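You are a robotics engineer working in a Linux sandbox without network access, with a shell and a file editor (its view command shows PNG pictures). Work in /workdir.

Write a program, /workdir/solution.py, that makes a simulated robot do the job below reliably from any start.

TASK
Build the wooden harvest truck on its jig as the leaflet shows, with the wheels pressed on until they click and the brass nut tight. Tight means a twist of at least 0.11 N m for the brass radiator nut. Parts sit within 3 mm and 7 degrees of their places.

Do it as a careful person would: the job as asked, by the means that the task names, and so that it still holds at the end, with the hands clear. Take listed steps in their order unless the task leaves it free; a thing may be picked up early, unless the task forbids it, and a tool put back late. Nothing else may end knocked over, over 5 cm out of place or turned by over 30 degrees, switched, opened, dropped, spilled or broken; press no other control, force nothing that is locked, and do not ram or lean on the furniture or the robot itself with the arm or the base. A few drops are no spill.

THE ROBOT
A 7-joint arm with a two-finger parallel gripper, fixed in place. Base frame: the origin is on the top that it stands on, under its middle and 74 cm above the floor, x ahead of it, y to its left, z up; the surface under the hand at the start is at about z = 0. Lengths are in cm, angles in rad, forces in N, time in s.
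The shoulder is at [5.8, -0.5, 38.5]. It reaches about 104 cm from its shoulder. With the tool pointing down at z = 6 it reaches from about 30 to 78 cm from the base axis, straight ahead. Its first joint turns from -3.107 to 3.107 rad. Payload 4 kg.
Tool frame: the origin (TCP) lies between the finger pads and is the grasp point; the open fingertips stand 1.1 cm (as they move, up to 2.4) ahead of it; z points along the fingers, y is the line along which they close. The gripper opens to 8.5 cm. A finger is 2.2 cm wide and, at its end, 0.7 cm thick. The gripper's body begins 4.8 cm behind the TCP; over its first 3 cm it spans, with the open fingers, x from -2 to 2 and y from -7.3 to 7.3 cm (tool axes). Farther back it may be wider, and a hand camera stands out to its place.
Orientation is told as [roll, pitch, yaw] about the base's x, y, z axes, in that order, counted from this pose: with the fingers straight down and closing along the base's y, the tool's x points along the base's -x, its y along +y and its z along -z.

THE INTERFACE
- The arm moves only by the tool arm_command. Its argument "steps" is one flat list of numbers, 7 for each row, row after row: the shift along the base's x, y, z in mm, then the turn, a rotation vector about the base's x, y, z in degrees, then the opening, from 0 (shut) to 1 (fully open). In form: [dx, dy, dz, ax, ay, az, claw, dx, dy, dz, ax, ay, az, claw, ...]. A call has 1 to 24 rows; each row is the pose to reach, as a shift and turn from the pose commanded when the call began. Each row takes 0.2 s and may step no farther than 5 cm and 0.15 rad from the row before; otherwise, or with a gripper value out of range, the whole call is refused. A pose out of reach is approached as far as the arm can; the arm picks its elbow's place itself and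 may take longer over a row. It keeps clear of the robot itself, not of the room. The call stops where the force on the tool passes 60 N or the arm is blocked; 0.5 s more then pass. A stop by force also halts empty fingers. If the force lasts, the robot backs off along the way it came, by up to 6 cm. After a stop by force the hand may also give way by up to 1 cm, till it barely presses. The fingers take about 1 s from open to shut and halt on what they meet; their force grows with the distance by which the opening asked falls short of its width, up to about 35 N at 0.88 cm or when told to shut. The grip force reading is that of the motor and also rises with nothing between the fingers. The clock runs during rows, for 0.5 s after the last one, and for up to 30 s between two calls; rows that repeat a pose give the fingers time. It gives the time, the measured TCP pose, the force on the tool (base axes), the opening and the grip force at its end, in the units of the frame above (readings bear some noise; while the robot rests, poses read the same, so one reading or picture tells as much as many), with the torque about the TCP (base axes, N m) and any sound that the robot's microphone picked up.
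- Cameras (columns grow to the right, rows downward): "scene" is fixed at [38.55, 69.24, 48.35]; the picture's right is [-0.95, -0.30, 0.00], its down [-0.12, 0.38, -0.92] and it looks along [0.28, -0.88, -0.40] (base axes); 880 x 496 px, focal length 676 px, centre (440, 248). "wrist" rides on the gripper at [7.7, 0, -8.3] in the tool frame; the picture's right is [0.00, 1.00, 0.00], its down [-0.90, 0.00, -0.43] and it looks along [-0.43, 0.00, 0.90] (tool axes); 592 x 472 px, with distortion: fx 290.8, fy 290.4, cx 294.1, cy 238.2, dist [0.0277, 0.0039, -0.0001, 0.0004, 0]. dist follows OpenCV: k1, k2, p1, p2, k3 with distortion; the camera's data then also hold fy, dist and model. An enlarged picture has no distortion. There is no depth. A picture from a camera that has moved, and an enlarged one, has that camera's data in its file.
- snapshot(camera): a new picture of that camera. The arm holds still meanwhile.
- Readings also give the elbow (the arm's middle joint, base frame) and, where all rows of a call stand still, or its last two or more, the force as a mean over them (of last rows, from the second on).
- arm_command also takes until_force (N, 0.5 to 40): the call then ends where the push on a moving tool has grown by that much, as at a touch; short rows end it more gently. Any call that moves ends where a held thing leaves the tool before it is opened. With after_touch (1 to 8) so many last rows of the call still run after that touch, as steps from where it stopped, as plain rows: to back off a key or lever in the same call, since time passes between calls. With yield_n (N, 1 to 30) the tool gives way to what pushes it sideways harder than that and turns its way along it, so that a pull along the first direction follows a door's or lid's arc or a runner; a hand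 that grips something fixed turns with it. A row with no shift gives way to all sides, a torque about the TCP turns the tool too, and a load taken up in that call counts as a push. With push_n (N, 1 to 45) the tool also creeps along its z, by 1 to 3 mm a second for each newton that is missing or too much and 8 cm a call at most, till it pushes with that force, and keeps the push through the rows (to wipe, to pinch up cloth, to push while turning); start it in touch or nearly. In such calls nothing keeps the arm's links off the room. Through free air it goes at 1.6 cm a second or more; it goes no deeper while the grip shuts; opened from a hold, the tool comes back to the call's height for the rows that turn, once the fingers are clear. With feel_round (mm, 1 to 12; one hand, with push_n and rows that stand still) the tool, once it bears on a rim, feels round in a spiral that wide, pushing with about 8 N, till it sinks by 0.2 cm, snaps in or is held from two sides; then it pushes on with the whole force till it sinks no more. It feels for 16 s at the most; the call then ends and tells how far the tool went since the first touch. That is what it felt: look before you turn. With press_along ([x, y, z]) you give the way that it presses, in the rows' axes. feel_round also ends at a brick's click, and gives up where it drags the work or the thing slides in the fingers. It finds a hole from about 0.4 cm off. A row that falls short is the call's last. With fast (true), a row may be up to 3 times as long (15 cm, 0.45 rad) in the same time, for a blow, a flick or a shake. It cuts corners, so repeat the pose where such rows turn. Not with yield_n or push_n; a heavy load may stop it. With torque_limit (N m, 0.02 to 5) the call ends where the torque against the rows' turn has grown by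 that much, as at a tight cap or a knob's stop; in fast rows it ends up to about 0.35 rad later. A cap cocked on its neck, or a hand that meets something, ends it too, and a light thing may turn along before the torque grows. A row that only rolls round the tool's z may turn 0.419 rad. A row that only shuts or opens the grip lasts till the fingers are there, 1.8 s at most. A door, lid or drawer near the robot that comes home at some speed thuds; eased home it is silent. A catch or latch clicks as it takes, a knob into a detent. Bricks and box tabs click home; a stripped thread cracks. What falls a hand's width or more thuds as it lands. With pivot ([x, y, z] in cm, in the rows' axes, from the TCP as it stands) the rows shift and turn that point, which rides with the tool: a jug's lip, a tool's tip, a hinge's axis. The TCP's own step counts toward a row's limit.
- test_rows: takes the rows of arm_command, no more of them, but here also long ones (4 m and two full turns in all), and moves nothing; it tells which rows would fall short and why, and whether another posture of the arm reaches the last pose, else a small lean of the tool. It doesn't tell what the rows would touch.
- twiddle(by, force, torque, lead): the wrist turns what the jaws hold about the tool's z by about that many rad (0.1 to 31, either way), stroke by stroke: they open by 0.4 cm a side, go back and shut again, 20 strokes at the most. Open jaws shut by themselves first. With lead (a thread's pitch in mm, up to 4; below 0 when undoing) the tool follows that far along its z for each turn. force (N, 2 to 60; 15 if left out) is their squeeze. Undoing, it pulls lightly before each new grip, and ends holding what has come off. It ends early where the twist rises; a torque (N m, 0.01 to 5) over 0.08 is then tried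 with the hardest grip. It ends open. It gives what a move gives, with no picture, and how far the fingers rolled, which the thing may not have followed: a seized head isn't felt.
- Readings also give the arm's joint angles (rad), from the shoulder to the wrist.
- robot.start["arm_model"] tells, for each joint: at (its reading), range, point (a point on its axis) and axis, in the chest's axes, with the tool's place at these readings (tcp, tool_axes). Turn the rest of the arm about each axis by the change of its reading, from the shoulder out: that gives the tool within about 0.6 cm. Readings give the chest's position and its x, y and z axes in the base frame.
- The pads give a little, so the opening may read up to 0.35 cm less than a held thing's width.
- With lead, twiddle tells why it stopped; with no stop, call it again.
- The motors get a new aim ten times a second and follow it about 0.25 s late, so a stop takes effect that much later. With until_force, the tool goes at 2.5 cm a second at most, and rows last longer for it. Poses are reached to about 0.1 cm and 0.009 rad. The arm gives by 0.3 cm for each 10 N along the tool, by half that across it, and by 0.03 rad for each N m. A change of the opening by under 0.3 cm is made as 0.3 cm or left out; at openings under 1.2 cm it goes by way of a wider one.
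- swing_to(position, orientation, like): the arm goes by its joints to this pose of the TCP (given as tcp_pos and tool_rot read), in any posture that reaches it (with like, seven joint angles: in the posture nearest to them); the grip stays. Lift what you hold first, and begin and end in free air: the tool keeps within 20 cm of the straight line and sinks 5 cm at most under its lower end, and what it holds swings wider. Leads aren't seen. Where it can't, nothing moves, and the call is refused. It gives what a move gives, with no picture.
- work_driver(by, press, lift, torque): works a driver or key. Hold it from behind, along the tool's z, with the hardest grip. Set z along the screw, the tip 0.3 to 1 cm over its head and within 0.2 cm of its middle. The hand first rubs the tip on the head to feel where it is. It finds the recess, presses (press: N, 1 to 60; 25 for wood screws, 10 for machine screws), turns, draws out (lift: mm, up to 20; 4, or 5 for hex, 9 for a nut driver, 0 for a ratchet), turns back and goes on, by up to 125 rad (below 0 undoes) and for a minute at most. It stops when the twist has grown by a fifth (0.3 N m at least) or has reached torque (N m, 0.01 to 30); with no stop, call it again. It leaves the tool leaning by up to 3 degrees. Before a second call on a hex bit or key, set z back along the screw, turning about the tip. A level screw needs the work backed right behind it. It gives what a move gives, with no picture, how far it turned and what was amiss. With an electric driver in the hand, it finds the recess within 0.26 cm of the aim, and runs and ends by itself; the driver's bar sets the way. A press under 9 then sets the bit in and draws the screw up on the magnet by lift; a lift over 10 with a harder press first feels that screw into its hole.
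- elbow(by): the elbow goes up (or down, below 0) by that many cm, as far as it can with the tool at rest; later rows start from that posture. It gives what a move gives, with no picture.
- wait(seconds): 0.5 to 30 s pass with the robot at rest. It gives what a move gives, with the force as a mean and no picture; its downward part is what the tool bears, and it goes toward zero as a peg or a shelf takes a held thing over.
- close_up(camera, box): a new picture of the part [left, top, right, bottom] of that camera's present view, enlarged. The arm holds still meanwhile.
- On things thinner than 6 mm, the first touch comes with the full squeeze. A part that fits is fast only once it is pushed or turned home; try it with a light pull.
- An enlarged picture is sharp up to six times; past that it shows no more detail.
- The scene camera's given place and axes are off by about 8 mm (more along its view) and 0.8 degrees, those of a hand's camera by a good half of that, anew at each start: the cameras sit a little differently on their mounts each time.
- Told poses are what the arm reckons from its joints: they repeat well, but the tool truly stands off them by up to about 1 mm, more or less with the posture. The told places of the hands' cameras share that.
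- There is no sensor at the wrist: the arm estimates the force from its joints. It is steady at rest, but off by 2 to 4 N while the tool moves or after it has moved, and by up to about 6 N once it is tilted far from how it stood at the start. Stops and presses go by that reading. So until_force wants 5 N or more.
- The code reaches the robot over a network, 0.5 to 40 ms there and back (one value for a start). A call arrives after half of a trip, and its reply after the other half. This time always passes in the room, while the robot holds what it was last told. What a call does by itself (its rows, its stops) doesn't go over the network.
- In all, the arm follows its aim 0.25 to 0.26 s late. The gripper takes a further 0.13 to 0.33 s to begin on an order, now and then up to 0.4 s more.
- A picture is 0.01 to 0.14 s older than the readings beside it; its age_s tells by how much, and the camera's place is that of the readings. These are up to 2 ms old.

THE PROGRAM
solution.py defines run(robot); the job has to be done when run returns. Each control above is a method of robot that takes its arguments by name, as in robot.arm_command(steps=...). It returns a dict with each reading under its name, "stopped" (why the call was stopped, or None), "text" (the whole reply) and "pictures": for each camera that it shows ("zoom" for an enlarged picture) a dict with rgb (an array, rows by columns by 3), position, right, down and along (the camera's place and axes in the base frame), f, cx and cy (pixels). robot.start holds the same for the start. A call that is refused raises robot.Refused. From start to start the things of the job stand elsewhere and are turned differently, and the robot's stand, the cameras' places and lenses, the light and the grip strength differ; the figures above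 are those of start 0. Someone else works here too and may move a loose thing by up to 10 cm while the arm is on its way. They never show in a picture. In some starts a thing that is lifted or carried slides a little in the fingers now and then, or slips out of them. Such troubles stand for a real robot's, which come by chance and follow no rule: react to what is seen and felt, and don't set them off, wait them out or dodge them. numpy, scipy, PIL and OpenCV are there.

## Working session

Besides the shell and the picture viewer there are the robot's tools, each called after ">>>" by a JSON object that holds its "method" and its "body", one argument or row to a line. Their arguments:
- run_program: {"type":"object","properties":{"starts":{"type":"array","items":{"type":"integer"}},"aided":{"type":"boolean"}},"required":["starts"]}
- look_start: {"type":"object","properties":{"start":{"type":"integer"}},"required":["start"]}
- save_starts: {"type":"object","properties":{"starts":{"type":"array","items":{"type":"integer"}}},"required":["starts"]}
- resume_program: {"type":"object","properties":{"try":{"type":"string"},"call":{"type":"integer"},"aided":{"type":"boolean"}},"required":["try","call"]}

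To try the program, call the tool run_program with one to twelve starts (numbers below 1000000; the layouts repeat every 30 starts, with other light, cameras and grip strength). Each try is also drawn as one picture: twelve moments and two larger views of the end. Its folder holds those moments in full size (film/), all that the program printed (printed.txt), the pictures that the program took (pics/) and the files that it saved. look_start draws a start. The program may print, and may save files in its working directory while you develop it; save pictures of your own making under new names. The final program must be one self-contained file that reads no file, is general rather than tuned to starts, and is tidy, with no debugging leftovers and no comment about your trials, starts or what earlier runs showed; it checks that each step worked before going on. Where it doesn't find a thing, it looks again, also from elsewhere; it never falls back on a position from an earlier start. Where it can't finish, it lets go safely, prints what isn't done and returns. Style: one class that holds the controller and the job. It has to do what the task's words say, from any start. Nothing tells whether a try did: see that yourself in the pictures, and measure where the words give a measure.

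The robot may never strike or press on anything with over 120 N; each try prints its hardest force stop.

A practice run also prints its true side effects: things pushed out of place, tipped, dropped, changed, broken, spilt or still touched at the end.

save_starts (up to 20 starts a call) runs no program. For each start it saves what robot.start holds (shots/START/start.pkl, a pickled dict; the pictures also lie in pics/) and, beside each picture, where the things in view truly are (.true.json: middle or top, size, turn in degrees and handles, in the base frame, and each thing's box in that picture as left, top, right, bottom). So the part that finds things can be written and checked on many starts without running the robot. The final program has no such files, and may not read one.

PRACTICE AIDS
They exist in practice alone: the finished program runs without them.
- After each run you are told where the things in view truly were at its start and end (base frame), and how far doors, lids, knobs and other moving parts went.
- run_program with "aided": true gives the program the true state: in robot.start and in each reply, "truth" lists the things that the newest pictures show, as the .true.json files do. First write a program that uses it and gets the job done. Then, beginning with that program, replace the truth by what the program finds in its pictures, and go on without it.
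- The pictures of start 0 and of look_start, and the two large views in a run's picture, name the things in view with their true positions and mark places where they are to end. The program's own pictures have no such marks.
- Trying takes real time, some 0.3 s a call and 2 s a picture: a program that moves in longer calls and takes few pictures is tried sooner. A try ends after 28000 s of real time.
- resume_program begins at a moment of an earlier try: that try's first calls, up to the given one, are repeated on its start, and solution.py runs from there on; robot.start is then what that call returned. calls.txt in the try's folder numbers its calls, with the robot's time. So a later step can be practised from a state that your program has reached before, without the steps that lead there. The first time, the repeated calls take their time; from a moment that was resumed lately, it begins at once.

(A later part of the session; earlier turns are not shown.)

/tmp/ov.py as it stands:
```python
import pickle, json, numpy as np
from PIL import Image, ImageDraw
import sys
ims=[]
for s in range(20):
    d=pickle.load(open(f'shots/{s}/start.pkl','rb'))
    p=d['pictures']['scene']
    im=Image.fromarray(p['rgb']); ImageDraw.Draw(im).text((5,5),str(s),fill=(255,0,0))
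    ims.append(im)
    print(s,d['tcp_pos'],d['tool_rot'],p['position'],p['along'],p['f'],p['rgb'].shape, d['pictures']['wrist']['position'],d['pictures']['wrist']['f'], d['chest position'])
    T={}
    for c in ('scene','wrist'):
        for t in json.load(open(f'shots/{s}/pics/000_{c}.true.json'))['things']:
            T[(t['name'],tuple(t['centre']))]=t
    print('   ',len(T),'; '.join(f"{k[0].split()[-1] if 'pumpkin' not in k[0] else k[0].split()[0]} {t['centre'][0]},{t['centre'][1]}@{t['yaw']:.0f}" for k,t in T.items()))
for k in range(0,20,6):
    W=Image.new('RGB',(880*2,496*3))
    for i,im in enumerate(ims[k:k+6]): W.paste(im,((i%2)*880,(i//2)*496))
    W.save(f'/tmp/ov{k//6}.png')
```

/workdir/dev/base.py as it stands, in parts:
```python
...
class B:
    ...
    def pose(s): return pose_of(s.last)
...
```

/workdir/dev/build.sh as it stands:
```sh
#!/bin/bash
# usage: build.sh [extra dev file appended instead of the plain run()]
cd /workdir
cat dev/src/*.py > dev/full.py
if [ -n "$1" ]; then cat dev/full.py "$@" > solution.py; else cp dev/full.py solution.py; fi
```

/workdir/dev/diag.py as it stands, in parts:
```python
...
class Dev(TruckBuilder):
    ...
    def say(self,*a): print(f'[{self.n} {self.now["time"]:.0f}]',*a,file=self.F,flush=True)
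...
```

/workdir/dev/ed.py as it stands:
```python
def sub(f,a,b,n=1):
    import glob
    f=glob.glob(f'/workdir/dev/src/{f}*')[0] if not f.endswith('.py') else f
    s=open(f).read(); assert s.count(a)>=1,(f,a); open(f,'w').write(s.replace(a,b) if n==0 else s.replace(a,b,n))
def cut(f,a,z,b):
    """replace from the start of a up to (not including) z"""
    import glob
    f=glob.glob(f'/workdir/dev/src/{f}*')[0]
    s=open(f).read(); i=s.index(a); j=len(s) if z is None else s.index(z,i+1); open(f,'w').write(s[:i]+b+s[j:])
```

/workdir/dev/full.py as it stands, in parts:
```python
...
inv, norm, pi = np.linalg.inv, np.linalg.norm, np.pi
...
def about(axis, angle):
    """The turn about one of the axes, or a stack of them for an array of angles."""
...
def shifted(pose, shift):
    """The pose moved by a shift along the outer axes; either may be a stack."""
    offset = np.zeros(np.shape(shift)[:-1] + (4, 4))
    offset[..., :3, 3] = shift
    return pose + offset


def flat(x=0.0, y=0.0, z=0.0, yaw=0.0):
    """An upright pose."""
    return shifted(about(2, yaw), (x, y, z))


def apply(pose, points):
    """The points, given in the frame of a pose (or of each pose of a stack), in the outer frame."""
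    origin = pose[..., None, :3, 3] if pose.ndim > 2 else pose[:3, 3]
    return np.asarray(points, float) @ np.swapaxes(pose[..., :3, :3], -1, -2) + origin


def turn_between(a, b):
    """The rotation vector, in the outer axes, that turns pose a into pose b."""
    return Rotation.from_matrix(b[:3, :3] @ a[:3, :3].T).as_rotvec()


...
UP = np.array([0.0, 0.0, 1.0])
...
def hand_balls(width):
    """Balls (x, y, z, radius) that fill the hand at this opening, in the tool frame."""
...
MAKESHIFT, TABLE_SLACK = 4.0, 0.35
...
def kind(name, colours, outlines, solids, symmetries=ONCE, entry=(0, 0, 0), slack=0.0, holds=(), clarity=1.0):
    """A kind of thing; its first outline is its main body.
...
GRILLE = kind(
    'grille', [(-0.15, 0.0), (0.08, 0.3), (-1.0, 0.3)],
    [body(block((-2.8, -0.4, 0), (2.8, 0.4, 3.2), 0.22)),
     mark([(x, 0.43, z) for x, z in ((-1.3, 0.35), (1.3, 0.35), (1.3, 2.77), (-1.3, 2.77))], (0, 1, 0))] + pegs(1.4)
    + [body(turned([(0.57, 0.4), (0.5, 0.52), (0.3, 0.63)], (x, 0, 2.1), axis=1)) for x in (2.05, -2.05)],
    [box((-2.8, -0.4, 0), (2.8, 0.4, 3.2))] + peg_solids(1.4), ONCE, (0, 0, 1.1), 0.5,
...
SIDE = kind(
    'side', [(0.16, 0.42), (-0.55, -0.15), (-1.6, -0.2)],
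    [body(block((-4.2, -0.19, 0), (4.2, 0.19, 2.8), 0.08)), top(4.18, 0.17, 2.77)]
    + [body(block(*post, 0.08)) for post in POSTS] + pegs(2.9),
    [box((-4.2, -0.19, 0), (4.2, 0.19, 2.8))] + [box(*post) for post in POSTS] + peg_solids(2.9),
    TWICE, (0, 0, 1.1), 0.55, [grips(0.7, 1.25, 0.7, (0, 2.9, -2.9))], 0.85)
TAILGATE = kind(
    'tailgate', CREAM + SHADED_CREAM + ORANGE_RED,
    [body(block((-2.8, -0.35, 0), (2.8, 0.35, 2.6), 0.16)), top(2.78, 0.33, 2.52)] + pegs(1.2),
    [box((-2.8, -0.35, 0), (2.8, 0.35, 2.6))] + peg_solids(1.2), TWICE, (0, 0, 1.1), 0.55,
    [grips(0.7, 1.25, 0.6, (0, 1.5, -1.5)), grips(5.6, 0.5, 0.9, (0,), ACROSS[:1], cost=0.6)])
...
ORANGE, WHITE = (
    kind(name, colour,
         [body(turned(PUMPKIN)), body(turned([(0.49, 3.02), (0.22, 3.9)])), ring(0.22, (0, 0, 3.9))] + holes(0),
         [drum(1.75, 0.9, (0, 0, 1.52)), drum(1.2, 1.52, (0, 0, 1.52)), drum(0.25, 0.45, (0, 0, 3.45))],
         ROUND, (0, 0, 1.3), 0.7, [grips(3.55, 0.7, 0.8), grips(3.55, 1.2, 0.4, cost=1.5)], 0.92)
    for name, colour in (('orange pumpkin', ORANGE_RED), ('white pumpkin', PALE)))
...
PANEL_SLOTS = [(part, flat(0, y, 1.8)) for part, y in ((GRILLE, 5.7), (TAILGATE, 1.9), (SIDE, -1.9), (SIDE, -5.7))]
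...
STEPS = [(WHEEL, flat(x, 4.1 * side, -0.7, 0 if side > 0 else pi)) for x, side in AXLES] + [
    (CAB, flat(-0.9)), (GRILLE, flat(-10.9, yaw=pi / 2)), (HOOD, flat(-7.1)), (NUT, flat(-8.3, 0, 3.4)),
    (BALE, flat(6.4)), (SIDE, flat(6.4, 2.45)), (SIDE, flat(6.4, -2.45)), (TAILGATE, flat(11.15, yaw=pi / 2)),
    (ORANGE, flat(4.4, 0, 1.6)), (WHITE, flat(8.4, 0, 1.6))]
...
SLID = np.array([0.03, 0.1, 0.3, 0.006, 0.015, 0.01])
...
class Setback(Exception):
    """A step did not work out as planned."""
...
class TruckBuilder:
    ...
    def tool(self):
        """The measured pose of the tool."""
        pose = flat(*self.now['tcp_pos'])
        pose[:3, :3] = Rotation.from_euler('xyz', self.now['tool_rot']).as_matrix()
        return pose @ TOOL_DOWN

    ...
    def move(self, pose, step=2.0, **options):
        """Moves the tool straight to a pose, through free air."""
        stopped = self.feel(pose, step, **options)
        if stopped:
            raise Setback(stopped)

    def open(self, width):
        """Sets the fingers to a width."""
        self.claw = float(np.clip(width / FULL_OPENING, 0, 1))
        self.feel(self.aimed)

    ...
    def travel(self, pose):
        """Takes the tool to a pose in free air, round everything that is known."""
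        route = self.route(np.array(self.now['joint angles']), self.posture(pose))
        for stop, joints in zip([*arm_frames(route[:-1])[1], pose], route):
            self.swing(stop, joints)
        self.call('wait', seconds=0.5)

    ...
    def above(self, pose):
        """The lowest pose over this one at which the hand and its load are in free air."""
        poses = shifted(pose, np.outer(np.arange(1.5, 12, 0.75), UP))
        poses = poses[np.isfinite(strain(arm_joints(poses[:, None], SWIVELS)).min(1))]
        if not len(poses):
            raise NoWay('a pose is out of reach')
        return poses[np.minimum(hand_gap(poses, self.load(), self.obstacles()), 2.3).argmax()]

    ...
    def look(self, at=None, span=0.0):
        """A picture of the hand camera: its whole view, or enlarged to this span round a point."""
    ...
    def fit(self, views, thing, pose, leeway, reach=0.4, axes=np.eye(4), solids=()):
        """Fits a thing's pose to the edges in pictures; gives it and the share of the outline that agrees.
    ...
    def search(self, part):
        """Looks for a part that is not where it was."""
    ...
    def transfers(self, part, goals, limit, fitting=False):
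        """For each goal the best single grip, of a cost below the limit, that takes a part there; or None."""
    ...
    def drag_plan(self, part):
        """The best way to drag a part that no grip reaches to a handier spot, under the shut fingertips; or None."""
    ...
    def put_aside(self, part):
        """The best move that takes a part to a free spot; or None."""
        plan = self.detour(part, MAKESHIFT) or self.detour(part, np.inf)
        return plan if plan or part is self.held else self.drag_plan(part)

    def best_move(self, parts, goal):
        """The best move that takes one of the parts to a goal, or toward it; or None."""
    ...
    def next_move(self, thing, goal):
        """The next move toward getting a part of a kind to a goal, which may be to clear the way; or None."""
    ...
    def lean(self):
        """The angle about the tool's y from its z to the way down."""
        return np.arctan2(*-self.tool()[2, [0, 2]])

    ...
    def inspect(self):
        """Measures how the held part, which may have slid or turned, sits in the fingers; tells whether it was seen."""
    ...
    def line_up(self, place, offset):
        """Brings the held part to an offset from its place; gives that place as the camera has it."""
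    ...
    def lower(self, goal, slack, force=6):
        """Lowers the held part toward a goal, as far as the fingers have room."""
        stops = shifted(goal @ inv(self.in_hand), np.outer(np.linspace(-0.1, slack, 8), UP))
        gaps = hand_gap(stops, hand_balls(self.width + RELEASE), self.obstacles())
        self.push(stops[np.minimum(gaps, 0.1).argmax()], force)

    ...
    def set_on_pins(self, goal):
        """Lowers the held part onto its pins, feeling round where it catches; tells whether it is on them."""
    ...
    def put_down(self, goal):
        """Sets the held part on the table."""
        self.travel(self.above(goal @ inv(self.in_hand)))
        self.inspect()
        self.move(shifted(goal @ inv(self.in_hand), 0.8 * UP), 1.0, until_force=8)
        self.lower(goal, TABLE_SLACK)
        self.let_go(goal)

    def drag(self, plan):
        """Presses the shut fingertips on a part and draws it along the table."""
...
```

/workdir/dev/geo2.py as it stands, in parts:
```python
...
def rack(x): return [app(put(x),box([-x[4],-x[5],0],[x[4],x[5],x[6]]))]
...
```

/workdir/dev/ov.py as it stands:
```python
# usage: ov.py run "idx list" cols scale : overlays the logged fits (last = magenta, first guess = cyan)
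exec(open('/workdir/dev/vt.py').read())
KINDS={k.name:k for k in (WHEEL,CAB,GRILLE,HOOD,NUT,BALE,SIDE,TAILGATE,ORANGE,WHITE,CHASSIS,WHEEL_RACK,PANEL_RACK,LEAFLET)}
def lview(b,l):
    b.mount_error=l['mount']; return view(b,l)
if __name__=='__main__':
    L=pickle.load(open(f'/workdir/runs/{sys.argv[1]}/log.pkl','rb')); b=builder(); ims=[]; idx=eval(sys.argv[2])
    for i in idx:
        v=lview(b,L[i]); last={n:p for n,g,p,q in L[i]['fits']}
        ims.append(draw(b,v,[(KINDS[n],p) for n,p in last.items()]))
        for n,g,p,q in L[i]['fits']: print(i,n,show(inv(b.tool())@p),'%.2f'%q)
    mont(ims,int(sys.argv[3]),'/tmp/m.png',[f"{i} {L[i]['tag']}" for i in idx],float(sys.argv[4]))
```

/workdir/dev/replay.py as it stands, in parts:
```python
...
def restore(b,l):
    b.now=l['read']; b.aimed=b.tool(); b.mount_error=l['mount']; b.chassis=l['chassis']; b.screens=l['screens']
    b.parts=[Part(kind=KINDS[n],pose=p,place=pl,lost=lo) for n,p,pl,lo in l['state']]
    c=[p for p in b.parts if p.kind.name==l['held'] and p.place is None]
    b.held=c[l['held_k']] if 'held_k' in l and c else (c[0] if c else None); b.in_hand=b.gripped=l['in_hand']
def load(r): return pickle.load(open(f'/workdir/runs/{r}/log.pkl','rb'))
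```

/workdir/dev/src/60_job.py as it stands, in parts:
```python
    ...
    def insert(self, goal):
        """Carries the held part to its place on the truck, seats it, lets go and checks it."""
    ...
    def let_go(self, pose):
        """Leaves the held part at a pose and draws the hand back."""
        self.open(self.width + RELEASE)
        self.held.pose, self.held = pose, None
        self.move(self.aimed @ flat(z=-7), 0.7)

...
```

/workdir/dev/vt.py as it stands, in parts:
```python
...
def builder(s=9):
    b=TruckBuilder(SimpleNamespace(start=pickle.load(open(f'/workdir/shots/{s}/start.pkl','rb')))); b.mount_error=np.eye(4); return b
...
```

```bash
cd /workdir; python - <<'EOF'
import re,glob,numpy as np
rows=[]
for f in sorted(glob.glob('runs/03[12]_*/diag.txt')+glob.glob('runs/040_*/diag.txt')):
    L=open(f).read().split('\n')
    for i,l in enumerate(L):
        if 'press_wheel' in l and 'SETBACK' not in l:
            P=[]
            for m in L[i+1:]:
                mm=re.search(r'arm_command \[(.*?)\] F \[(.*?)\] op (\S+)(.*)',m)
                if not mm: break
                P.append((np.array(mm[1].split(),float),np.array(mm[2].split(),float),float(mm[3]),mm[4]))
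            miss=[m for m in L[i+len(P):i+len(P)+6] if 'MISS' in m or 'fit' in m and 'wheel' in m]
            if len(P)>1:
                d=P[-1][0]-P[-2][0]
                rows.append((np.linalg.norm(d),f[5:16],len(P),d,P[-1][1]-P[-2][1],P[-1][2]-P[-2][2],P[-1][3][:22],miss[0][miss[0].index('wheel'):] if miss else ''))
rows.sort(key=lambda r:-r[0]); print(len(rows))
np.set_printoptions(precision=2,suppress=True)
for r in rows[:14]: print('%.2f'%r[0],*r[1:5],'%.2f'%r[5],*r[6:])
print(np.bincount([r[2] for r in rows]))
EOF
```

```text
138
0.19 040_start63 7 [-0.19 -0.03  0.03] [ 4.1  3.7 -3.4] -0.04  stopped in row 1: the 
0.18 032_start37 5 [0.15 0.06 0.07] [0.2 0.  0.9] 0.00  heard: snap |  wheel [-0.04  0.01  0.03] [-0.   0.5 -0. ] q 0.90
0.17 032_start47 6 [ 0.11 -0.12 -0.06] [-1.2  0.  -1.8] -0.04  heard: snap |  wheel [-0.06 -0.    0.06] [-0.   0.5  0.1] q 0.88
0.14 040_start46 5 [0.14 0.   0.01] [-0.8  0.4  0.4] 0.00  heard: snap |  wheel [-0.05  0.01  0.04] [0.  0.1 0. ] q 0.89
0.14 031_start15 6 [ 0.04 -0.13  0.03] [0.8 0.1 0.2] 0.00  heard: snap |  wheel [-0.03  0.01  0.09] [ 0.   1.4 -0. ] q 0.91
0.14 032_start35 6 [-0.05 -0.12  0.05] [-0.6  0.6  0.2] 0.00  heard: snap |  wheel [-0.06 -0.01  0.1 ] [ 0.1 -0.9 -0.3] q 0.82
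0.13 032_start37 6 [ 0.12 -0.02  0.04] [-0.1 -1.4  0. ] 0.00  heard: snap |  wheel [-0.05 -0.    0.07] [0.  0.8 0.1] q 0.86
0.13 032_start43 5 [ 0.05 -0.11 -0.04] [ 0.7  0.6 -0.4] 0.00  heard: snap |  wheel [-0.06  0.    0.04] [-0.   0.2  0.1] q 0.89
0.13 031_start5/ 6 [0.11 0.04 0.05] [ 0.4 -0.3 -0.4] 0.00  heard: snap |  wheel [0.02 0.   0.03] [-0.  -0.1  0. ] q 0.95
0.13 040_start61 5 [-0.11 -0.05  0.04] [ 0.6 -0.6 -0.1] 0.00  heard: snap |  wheel [-0.01  0.02  0.05] [0.  0.3 0.1] q 0.98
0.13 032_start34 4 [ 0.01 -0.12  0.04] [-2.1  0.9  2.6] 0.00  heard: snap |  wheel [-0.07 -0.01  0.07] [0.  0.4 0.1] q 0.87
0.12 032_start45 5 [-0.06  0.1   0.04] [-1.2 -2.   1.3] 0.00  heard: snap |  wheel [-0.01  0.01  0.04] [0.  0.2 0. ] q 0.99
0.12 032_start38 7 [-0.11 -0.02  0.05] [0.3 0.  0.6] 0.00  heard: snap |  wheel [-0.01  0.    0.07] [-0.   0.3  0.1] q 0.97
0.12 040_start64 5 [ 0.01 -0.11 -0.05] [ 0.7  0.5 -0.4] 0.00  heard: snap |  wheel [-0.07 -0.    0.13] [ 0.   1.4 -0.1] q 0.89
[ 0  0  0  0 10 35 61 29  2  1]
```

```bash
cd /workdir && cat > /tmp/e3.py <<'EOF'
import sys; sys.path.insert(0,'/workdir/dev')
from ed import sub, cut
cut('60',"        moves = [(down, 0) for down in","        if best > 0.5:\n",'''        moves = [(far, 0) for far in (0.3, 0.6, 0.9, 1.2, -0.3, -0.6)] + list(product((0, 0.5), (-0.06, 0.06, -0.2, 0.2)))
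        downward = product(np.linspace(lean, self.leant, 1 + int(abs(lean - self.leant) / 0.2)), moves)
        sideways = product([lean + pi / 2], [(far, 0) for far in (0.4, -0.4, 0.8, -0.8)])
        for slides, enough in ((downward, 0.95), (sideways, 0.5)):
            for angle, (far, turn) in slides:
                if best < enough:
                    axes = tool @ pads @ about(1, angle)
                    guess = axes @ flat(z=far) @ about(1, turn) @ inv(axes) @ before
                    slid, score = self.fit(views, thing, guess, SLID, 0.25, axes, solids)
                    score -= norm(turn_between(before, slid))
                    if score > max(best, 0.5):
                        pose, best, self.gripped = slid, score, inv(tool) @ slid
''')
sub('60',"""        moves = [(far, 0) for far in (0.3, 0.6, 0.9, 1.2, -0.3, -0.6)] + list(product((0, 0.5), (-0.06, 0.06, -0.2, 0.2)))
""","""        moves = [*product((0.3, 0.6, 0.9, 1.2, -0.3, -0.6), [0]), *product((0, 0.5), (-0.06, 0.06, -0.2, 0.2))]
""")
sub('60',"[(far, 0) for far in (0.4, -0.4, 0.8, -0.8)])","product((0.4, -0.4, 0.8, -0.8), [0]))")
sub('60',"""                self.move(shifted(seen @ inv(self.in_hand), offset), 0.3)
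            else:
""","""                self.move(shifted(seen @ inv(self.in_hand), offset), 0.3)
                if not any(self.transfers(part, [goal], np.inf, fitting=True)):
                    raise Setback(f'the {thing.name} has slid too far in the fingers')
            else:
""")
sub('60',"""        self.let_go(goal)
        view = self.look()
""","""        part.lost = True  # Until it is seen in its place.
        self.let_go(goal)
        view = self.look()
""")
EOF
python /tmp/e3.py && dev/build.sh && awk 'length>120 {print FILENAME":"FNR":"$0}' dev/src/*.py; cat dev/replay.py; sed -n '/def inspect/,/return best/p' dev/src/60_job.py
```

```text
# helpers to replay logged states offline
exec(open('/workdir/dev/ov.py').read().split("if __name__")[0])
def restore(b,l):
    b.now=l['read']; b.aimed=b.tool(); b.mount_error=l['mount']; b.chassis=l['chassis']; b.screens=l['screens']
    b.parts=[Part(kind=KINDS[n],pose=p,place=pl,lost=lo) for n,p,pl,lo in l['state']]
    c=[p for p in b.parts if p.kind.name==l['held'] and p.place is None]
    b.held=c[l['held_k']] if 'held_k' in l and c else (c[0] if c else None); b.in_hand=b.gripped=l['in_hand']
def load(r): return pickle.load(open(f'/workdir/runs/{r}/log.pkl','rb'))
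    def inspect(self):
        """Measures how the held part, which may have slid or turned, sits in the fingers; tells whether it was seen."""
        thing, tool, lean = self.held.kind, self.tool(), self.lean()
        views, solids = [self.close_look(thing, tool @ self.in_hand)], self.cover(self.held)
        before, pads = tool @ self.gripped, flat(z=fingertip(self.opening()) - 0.7)
        pose, best = self.fit(views, thing, before, GRIPPED, 0.25, tool, solids)
        best += 0.07 - 0.8 * max(np.abs(apply(pose - before, thing.skin)).max() - 0.1, 0)
        moves = [*product((0.3, 0.6, 0.9, 1.2, -0.3, -0.6), [0]), *product((0, 0.5), (-0.06, 0.06, -0.2, 0.2))]
        downward = product(np.linspace(lean, self.leant, 1 + int(abs(lean - self.leant) / 0.2)), moves)
        sideways = product([lean + pi / 2], product((0.4, -0.4, 0.8, -0.8), [0]))
        for slides, enough in ((downward, 0.95), (sideways, 0.5)):
            for angle, (far, turn) in slides:
                if best < enough:
                    axes = tool @ pads @ about(1, angle)
                    guess = axes @ flat(z=far) @ about(1, turn) @ inv(axes) @ before
                    slid, score = self.fit(views, thing, guess, SLID, 0.25, axes, solids)
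                    score -= norm(turn_between(before, slid))
                    if score > max(best, 0.5):
                        pose, best, self.gripped = slid, score, inv(tool) @ slid
        if best > 0.5:
            self.in_hand, self.leant = inv(tool) @ pose, lean
        return best > 0.5
```

```bash
cd /workdir && cat > dev/inspect_test.py <<'EOF'
exec(open('/workdir/dev/replay.py').read())
import re,glob
from multiprocessing import Pool
np.set_printoptions(precision=2,suppress=True)
def one(run):
    L=load(run); b=builder(); out=[]; n=0
    for l in open(f'/workdir/runs/{run}/diag.txt'):
        m=re.search(r'inspect (\d+) (.*?) \[(.*?)\] \[(.*?)\] *(\w*)',l)
        if not m: continue
        i=int(m[1]); restore(b,L[i]); v=lview(b,L[i]); restore(b,L[i]); b.close_look=lambda *a: v; b.leant=b.lean(); old=b.in_hand
        ok=b.inspect(); d=apply(b.in_hand-old,b.held.kind.middle); n+=1
        if np.abs(d-np.array(m[3].split(),float)).max()>0.12 or ok==bool(m[5]) or not ok: out.append(f'{run} {i} {m[2]} old [{m[3]}] {m[5]} new {d} {np.degrees(turn_between(old,b.in_hand)).round(1)} {ok}')
    return n,out
with Pool(4) as P:
    R=P.map(one,[p.split('/')[-1] for a in sys.argv[1:] for p in sorted(glob.glob(f'/workdir/runs/{a}*'))],1)
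print(sum(r[0] for r in R)); print('\n'.join(x for r in R for x in r[1]))
EOF
time python dev/inspect_test.py 040_ 032_
```

```text
1328
040_start63 44 wheel old [0. 0. 0.] UNSEEN new [-0.05 -0.01 -0.57] [ 0.   0.3 -1. ] True
040_start63 45 wheel old [0. 0. 0.] UNSEEN new [-0.05 -0.01 -0.57] [ 0.   0.2 -0.9] True
040_start63 46 wheel old [0. 0. 0.] UNSEEN new [-0.05 -0.01 -0.57] [ 0.   0.3 -0.9] True
040_start63 47 wheel old [0. 0. 0.] UNSEEN new [-0.05 -0.01 -0.57] [ 0.   0.3 -0.9] True
040_start63 48 wheel old [0. 0. 0.] UNSEEN new [-0.05 -0.01 -0.57] [ 0.   0.4 -0.8] True
040_start68 80 grille old [-0.09  0.01  0.19]  new [-0.27 -0.03  0.32] [ 0.1 -0.2  0.1] True
040_start68 132 side old [0. 0. 0.] UNSEEN new [0. 0. 0.] [0. 0. 0.] False
032_start35 65 cab old [-0.    0.01  0.12]  new [ 0.01  0.   -0.02] [-0.  -0.2  0. ] True
032_start38 130 side old [-0.47 -0.04  0.19]  new [-0.24 -0.02 -0.57] [ 0.4 -1.   0.7] True
032_start38 132 side old [-0.17 -0.01 -0.33]  new [-0.25  0.01 -0.49] [ 0.1 -0.2  0.2] True
032_start38 134 side old [0. 0. 0.] UNSEEN new [0. 0. 0.] [0. 0. 0.] False
032_start38 154 side old [0. 0. 0.] UNSEEN new [0. 0. 0.] [0. 0. 0.] False
real	2m50.015s
user	4m49.734s
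sys	0m2.924s
```

```bash
cd /workdir && cat > /tmp/e4.py <<'EOF'
import sys; sys.path.insert(0,'/workdir/dev')
from ed import sub, cut
cut('60',"        moves = [*product((0.3, 0.6","        if best > 0.5:\n",'''        moves = [(down, 0) for down in (0.3, -0.3, 0.6, -0.6, 0.9, -0.9, 1.2)]
        moves += product((0, 0.5), (-0.06, 0.06, -0.2, 0.2))
        for angle, (down, turn) in product(np.linspace(lean, self.leant, 1 + int(abs(lean - self.leant) / 0.2)), moves):
            if best < 0.95:
                axes = tool @ pads @ about(1, angle)
                guess = axes @ flat(z=down) @ about(1, turn) @ inv(axes) @ before
                slid, score = self.fit(views, thing, guess, SLID, 0.25, axes, solids)
                score -= norm(turn_between(before, slid))
                if score > max(best, 0.5):
                    pose, best, self.gripped = slid, score, inv(tool) @ slid
''')
sub('50',"    def rate(self, part, pose,",'''    def table_slack(self, part):
        """From how high a part may be let go over the table; higher for one that has slid up between the fingers."""
        if part is not self.held:
            return TABLE_SLACK
        balls = self.load()
        heights = apply(self.tool(), balls[:, :3])[:, 2] - balls[:, 3]
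        return np.clip(heights[-len(part.kind.skin):].min() - heights.min() + 0.15, TABLE_SLACK, 1.2)

    def rate(self, part, pose,''')
sub('50',"slack = thing.slack if fitting else TABLE_SLACK","slack = thing.slack if fitting else self.table_slack(part)")
sub('60',"""        self.move(shifted(goal @ inv(self.in_hand), 0.8 * UP), 1.0, until_force=8)
        self.lower(goal, TABLE_SLACK)
""","""        slack = self.table_slack(self.held)
        self.move(shifted(goal @ inv(self.in_hand), (slack + 0.45) * UP), 1.0, until_force=8)
        self.lower(goal, slack)
""")
EOF
python /tmp/e4.py && dev/build.sh && awk 'length>120 {print FILENAME":"FNR":"$0}' dev/src/*.py
cat > dev/slide_plan_test.py <<'EOF'
# for logged moments with a held part: is there a next move after a vertical slide?
exec(open('/workdir/dev/replay.py').read())
import re
from multiprocessing import Pool
def one(run):
    L=load(run); b=builder(); out=[]; seen=set()
    for l in L:
        if not (l['held'] and l['tag'].startswith('insert')) or l['held'] in seen: continue
        seen.add(l['held']); row=[]
        for dz in (-0.6,0.3,0.6,0.9):
            restore(b,l); b.width=l['width']; b.failed=[]; th=b.held.kind
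            b.in_hand=inv(b.tool())@shifted(b.tool()@b.in_hand,dz*UP)
            place=[pl for k,pl in STEPS if k is th and not any(p.place is not None and p.kind is k and norm((p.place-pl)[:3,3])<1 for p in b.parts)][0]
            plan=b.next_move(th,b.chassis@place)
            row.append('NONE' if not plan else 'fit' if plan.fitting else 'down%.1f'%b.table_slack(b.held))
        out.append(f"{l['held'][:6]}:{'/'.join(row)}")
    return run+' '+' '.join(out)
with Pool(4) as P: print('\n'.join(P.map(one,sys.argv[1:],1)))
EOF
time python dev/slide_plan_test.py 040_start36 040_start41 040_start42 040_start46 040_start48 040_start60 040_start62 040_start68
```

```text
040_start36 wheel:fit/fit/fit/fit cab:fit/fit/fit/fit grille:fit/NONE/NONE/NONE hood:fit/down0.3/down0.3/down0.5 nut:fit/down0.4/down0.7/down1.0 bale:fit/fit/fit/down0.9 side:fit/NONE/NONE/NONE tailga:fit/NONE/NONE/NONE orange:fit/down0.3/down0.3/down0.3 white :fit/fit/down0.3/down0.3
040_start41 wheel:fit/fit/fit/fit cab:fit/fit/fit/fit grille:fit/fit/NONE/NONE hood:fit/fit/down0.3/down0.3 nut:fit/down0.3/down0.6/down0.9 bale:fit/fit/fit/down0.9 side:fit/NONE/NONE/NONE tailga:fit/NONE/NONE/NONE orange:fit/down0.3/down0.3/down0.3 white :fit/down0.3/down0.3/down0.3
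040_start42 wheel:fit/fit/fit/fit cab:fit/fit/fit/fit grille:fit/fit/NONE/NONE hood:fit/fit/down0.3/down0.3 nut:fit/down0.4/down0.7/down1.0 bale:fit/fit/fit/down0.9 side:fit/NONE/NONE/NONE tailga:fit/NONE/NONE/NONE orange:fit/down0.3/down0.3/down0.4 white :fit/down0.3/down0.3/down0.4
040_start46 wheel:fit/fit/fit/fit cab:fit/fit/fit/fit grille:fit/NONE/NONE/NONE hood:fit/fit/fit/down0.3 nut:fit/down0.3/down0.6/down0.9 bale:fit/fit/fit/down0.9 side:fit/NONE/NONE/NONE tailga:fit/NONE/NONE/NONE orange:fit/down0.3/down0.3/down0.3 white :fit/down0.3/down0.3/down0.4
040_start48 wheel:fit/fit/fit/fit cab:fit/fit/fit/fit grille:fit/NONE/NONE/NONE hood:fit/fit/fit/down0.3 nut:fit/down0.3/down0.6/down0.9 bale:fit/fit/fit/down0.9 side:fit/NONE/NONE/NONE tailga:fit/NONE/NONE/NONE orange:fit/down0.3/down0.3/down0.4 white :fit/fit/down0.3/down0.3
040_start60 wheel:fit/fit/fit/fit cab:fit/fit/fit/fit grille:fit/NONE/NONE/NONE hood:fit/down0.3/down0.3/down0.6 nut:fit/down0.3/down0.6/down0.9 bale:fit/fit/down0.6/down0.9 side:fit/NONE/NONE/NONE tailga:fit/NONE/NONE/NONE orange:fit/down0.3/down0.3/down0.4 white :fit/down0.3/down0.3/down0.4
040_start62 wheel:fit/fit/fit/fit cab:fit/fit/fit/fit grille:fit/fit/fit/fit hood:fit/fit/down0.3/down0.3 nut:fit/down0.3/down0.6/down0.9 bale:fit/fit/fit/down0.9 side:fit/NONE/NONE/NONE tailga:fit/NONE/NONE/NONE orange:fit/down0.3/down0.3/down0.3 white :fit/fit/down0.3/down0.3
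040_start68 wheel:fit/fit/fit/fit cab:fit/fit/fit/fit grille:fit/fit/fit/fit hood:fit/fit/down0.3/down0.3 nut:fit/down0.3/down0.6/down0.9 bale:fit/fit/fit/down1.0 side:fit/NONE/NONE/NONE tailga:fit/fit/fit/NONE orange:fit/down0.3/down0.3/down0.3 white :fit/down0.3/down0.3/down0.4
real	1m55.823s
user	3m15.266s
sys	0m4.685s
```

```bash
cd /workdir && cat > /tmp/e5.py <<'EOF'
import sys; sys.path.insert(0,'/workdir/dev')
from ed import sub, cut
sub('50',"    def detour(self, part, limit, goal=None):",'''    @staticmethod
    def racked(thing, pose):
        """Whether a thing at a pose is a panel that stands upright on its rack."""
        return any(thing is panel and np.abs(pose[2] - slot[2]).max() < 0.2 for panel, slot in PANEL_SLOTS)

    def detour(self, part, limit, goal=None):''')
sub('50',"""        plans = list(self.transfers(part, stages, limit))
""","""        if goal is not None and part is self.held and self.racked(thing, part.pose):
            stages.append(part.pose)
        plans = list(self.transfers(part, stages, limit))
""")
cut('50',"    def put_aside(self, part):","    def best_move(",'''    def put_aside(self, part):
        """The best move that takes a part to a free spot or, failing that, a held one back; or None."""
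        plan = self.detour(part, MAKESHIFT) or self.detour(part, np.inf)
        if plan:
            return plan
        return next(self.transfers(part, [part.pose], np.inf)) if part is self.held else self.drag_plan(part)

''')
cut('60',"    def put_down(self, goal):","    def drag(",'''    def put_down(self, goal):
        """Sets the held part on the table, or back on its rack."""
        thing = self.held.kind
        self.travel(self.above(goal @ inv(self.in_hand)))
        self.inspect()
        racked, slack = self.racked(thing, goal), self.table_slack(self.held)
        hover = (thing.entry[2] if racked else slack) + 0.45
        self.move(shifted(goal @ inv(self.in_hand), hover * UP), 1.0, until_force=8)
        if not racked:
            self.lower(goal, slack)
        elif not self.set_on_pins(goal):
            raise Setback(f'the {thing.name} does not go back on its rack')
        self.let_go(goal)

''')
sub('60',"""            self.travel(self.above(shifted(goal @ inv(self.in_hand), offset)))
            for _ in range(4):
                seen = self.line_up(place, offset)
                if seat(seen):
                    break
                self.move(shifted(seen @ inv(self.in_hand), offset), 0.3)
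                if not any(self.transfers(part, [goal], np.inf, fitting=True)):
                    raise Setback(f'the {thing.name} has slid too far in the fingers')
""","""            planned = self.in_hand
            self.travel(self.above(shifted(goal @ inv(planned), offset)))
            for _ in range(4):
                seen = self.line_up(place, offset)
                slid = np.abs(apply(self.in_hand - planned, thing.skin)).max() > 0.2
                if slid and not any(self.transfers(part, [goal], np.inf, fitting=True)):
                    raise Setback(f'the {thing.name} has slid too far in the fingers')
                if seat(seen):
                    break
                self.move(shifted(seen @ inv(self.in_hand), offset), 0.3)
""")
EOF
python /tmp/e5.py && dev/build.sh && awk 'length>120 {print FILENAME":"FNR":"$0}' dev/src/*.py
sed -i "s/'fit' if plan.fitting else 'down%.1f'%b.table_slack(b.held))/'fit' if plan.fitting else 'rack' if b.racked(th,plan.goal) else 'down%.1f'%b.table_slack(b.held))/" dev/slide_plan_test.py
time python dev/slide_plan_test.py 040_start36 040_start41 040_start42 040_start46 040_start48 040_start60 040_start62 040_start68 040_start49 040_start61 040_start63 040_start64; cat dev/inject.py
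```

```text
040_start36 wheel:fit/fit/fit/fit cab:fit/fit/fit/fit grille:fit/rack/rack/rack hood:fit/down0.3/down0.3/down0.5 nut:fit/down0.4/down0.7/down1.0 bale:fit/fit/fit/down0.9 side:fit/rack/rack/rack tailga:fit/rack/rack/rack orange:fit/down0.3/down0.3/down0.3 white :fit/fit/down0.3/down0.3
040_start41 wheel:fit/fit/fit/fit cab:fit/fit/fit/fit grille:fit/fit/rack/rack hood:fit/fit/down0.3/down0.3 nut:fit/down0.3/down0.6/down0.9 bale:fit/fit/fit/down0.9 side:fit/rack/rack/rack tailga:fit/rack/rack/rack orange:fit/down0.3/down0.3/down0.3 white :fit/down0.3/down0.3/down0.3
040_start42 wheel:fit/fit/fit/fit cab:fit/fit/fit/fit grille:fit/fit/rack/rack hood:fit/fit/down0.3/down0.3 nut:fit/down0.4/down0.7/down1.0 bale:fit/fit/fit/down0.9 side:fit/rack/rack/rack tailga:fit/rack/rack/rack orange:fit/down0.3/down0.3/down0.4 white :fit/down0.3/down0.3/down0.4
040_start46 wheel:fit/fit/fit/fit cab:fit/fit/fit/fit grille:fit/rack/rack/rack hood:fit/fit/fit/down0.3 nut:fit/down0.3/down0.6/down0.9 bale:fit/fit/fit/down0.9 side:fit/rack/rack/rack tailga:fit/rack/rack/rack orange:fit/down0.3/down0.3/down0.3 white :fit/down0.3/down0.3/down0.4
040_start48 wheel:fit/fit/fit/fit cab:fit/fit/fit/fit grille:fit/rack/rack/rack hood:fit/fit/fit/down0.3 nut:fit/down0.3/down0.6/down0.9 bale:fit/fit/fit/down0.9 side:fit/rack/rack/rack tailga:fit/rack/rack/rack orange:fit/down0.3/down0.3/down0.4 white :fit/fit/down0.3/down0.3
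040_start60 wheel:fit/fit/fit/fit cab:fit/fit/fit/fit grille:fit/rack/rack/rack hood:fit/down0.3/down0.3/down0.6 nut:fit/down0.3/down0.6/down0.9 bale:fit/fit/down0.6/down0.9 side:fit/rack/rack/rack tailga:fit/rack/rack/rack orange:fit/down0.3/down0.3/down0.4 white :fit/down0.3/down0.3/down0.4
040_start62 wheel:fit/fit/fit/fit cab:fit/fit/fit/fit grille:fit/fit/fit/fit hood:fit/fit/down0.3/down0.3 nut:fit/down0.3/down0.6/down0.9 bale:fit/fit/fit/down0.9 side:fit/rack/rack/rack tailga:fit/rack/rack/rack orange:fit/down0.3/down0.3/down0.3 white :fit/fit/down0.3/down0.3
040_start68 wheel:fit/fit/fit/fit cab:fit/fit/fit/fit grille:fit/fit/fit/fit hood:fit/fit/down0.3/down0.3 nut:fit/down0.3/down0.6/down0.9 bale:fit/fit/fit/down1.0 side:fit/rack/rack/rack tailga:fit/fit/fit/rack orange:fit/down0.3/down0.3/down0.3 white :fit/down0.3/down0.3/down0.4
040_start49 wheel:fit/fit/fit/fit cab:fit/fit/fit/fit grille:fit/fit/fit/fit hood:fit/fit/down0.3/down0.3 nut:fit/down0.3/down0.6/down0.9 bale:fit/fit/fit/down0.9 side:fit/rack/rack/rack tailga:fit/rack/rack/rack orange:fit/down0.3/down0.3/down0.3 white :fit/down0.3/down0.3/down0.3
040_start61 wheel:fit/fit/fit/fit cab:fit/fit/fit/fit grille:fit/rack/rack/rack hood:fit/down0.3/down0.3/down0.5 nut:fit/down0.3/down0.6/down0.9 bale:fit/fit/fit/down0.9 side:fit/rack/rack/rack tailga:fit/rack/rack/rack orange:fit/down0.3/down0.3/down0.4 white :fit/down0.3/down0.3/down0.4
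040_start63 wheel:fit/fit/fit/fit cab:fit/fit/fit/fit grille:fit/fit/rack/rack hood:fit/fit/fit/down0.3 nut:fit/down0.3/down0.6/down0.9 bale:fit/fit/down0.6/down0.9 side:fit/rack/rack/rack tailga:fit/rack/rack/rack orange:fit/down0.3/down0.3/down0.3 white :fit/fit/down0.3/down0.3
040_start64 wheel:fit/fit/fit/fit cab:fit/fit/fit/fit grille:fit/fit/rack/rack hood:fit/down0.3/down0.3/down0.6 nut:fit/down0.4/down0.7/down1.0 bale:fit/fit/fit/down0.9 side:fit/rack/rack/rack tailga:fit/rack/rack/rack orange:fit/down0.3/down0.3/down0.3 white :fit/fit/down0.3/down0.4

# dev: lets parts fall on purpose, to practise the recovery.  dev/inject.txt = python expr of step indices
_insert=Dev.insert
def _dropping(d,goal):
    n=d.step
    if n in d.todo and not d.engaged(d.held,goal):
        d.todo.remove(n); rng=d.rng; thing=d.held.kind
        end=d.above(shifted(goal@inv(d.in_hand),goal[:3,:3]@thing.entry*(1+0.35/norm(thing.entry))))
        start=np.array(d.now['joint angles']); route=np.r_[[start],d.route(start,d.posture(end))]
        path=np.concatenate([np.linspace(a,b,40) for a,b in zip(route,route[1:])]); P=arm_frames(path)[1]; L=np.r_[0,np.cumsum(norm(np.diff(P[:,:3,3],axis=0),axis=1))]
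        s=rng.choice([0,rng.uniform(0,L[-1]),rng.uniform(0,L[-1]),rng.uniform(0,L[-1]),max(L[-1]-6,0),L[-1]]); k=min(np.searchsorted(L,s),len(L)-1); k2=min(np.searchsorted(L,s+rng.uniform(2,6)),len(L)-1)
        if k>0:
            for j in list(range(39,k,40))+[k]: d.swing(P[j],path[j])
        d.claw=min(1,(d.width+2.5)/8.5); d.feel(P[k2],rng.uniform(1,2.5)); d.call('wait',seconds=0.5); d.open(0)
        d.say('DROP',thing.name,'at',(d.tool()@d.in_hand)[:3,3],'s %.0f of %.0f'%(s,L[-1]))
        raise Setback('dropped on purpose')
    return _insert(d,goal)
Dev.insert=_dropping
def _install(d,thing,place):
    d.step=[k for k,(a,b) in enumerate(ALL_STEPS) if b is place][0]; d.say('=====',d.step,thing.name)
    try: TruckBuilder.install(d,thing,place)
    except Impasse as e:
        d.say('IMPASSE',e); _print('IMPASSE',e)
        if d.held: d.held.lost=True; d.open(8.5); d.held=None
    pickle.dump(d.log,open('log.pkl','wb'))
Dev.install=_install; ALL_STEPS=list(STEPS)
_init=Dev.__init__
def _init2(d,robot):
    _init(d,robot); d.rng=np.random.default_rng(int(abs(robot.start['tcp_pos'][0]*100))); d.todo=list(eval(open('/workdir/dev/inject.txt').read()))
Dev.__init__=_init2
real	2m33.004s
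user	4m52.218s
sys	0m6.106s
```

```bash
cd /workdir && cat > dev/inject_slide.py <<'EOF'

# dev: grips deeper than the program knows, like an upward slide
_grasp=Dev.grasp; _rng=np.random.default_rng(int(time.time()))
def _deep(d,plan):
    part=plan.part; th=part.kind; d.blind=False
    if not plan.fitting or getattr(part,'done',0) or th not in (GRILLE,SIDE,TAILGATE,ORANGE,WHITE) or part.pose[2,2]<0.99: return _grasp(d,plan)
    low=(apply(plan.take,hand_balls(plan.width)[:,:3])[:,2]-hand_balls(plan.width)[:,3]).min()-part.pose[2,3]
    dz=min(_rng.choice([0.35,0.6,0.85]),low-0.15); part.done=1
    take=plan.take; plan.take=shifted(take,-dz*UP)
    try: _grasp(d,plan)
    finally: plan.take=take
    d.gripped=d.in_hand=inv(d.tool())@shifted(d.tool()@d.in_hand,-dz*UP); d.blind=_rng.random()<0.7
    d.say('SLIDE up',th.name,'%.2f'%dz,'late' if d.blind else 'early')
Dev.grasp=_deep
_insp=Dev.inspect
def _late(d):
    if getattr(d,'blind',False): d.blind=False; return True
    return _insp(d)
Dev.inspect=_late
EOF
dev/build.sh dev/diag.py dev/inject_slide.py
```

```text
(no output)
```

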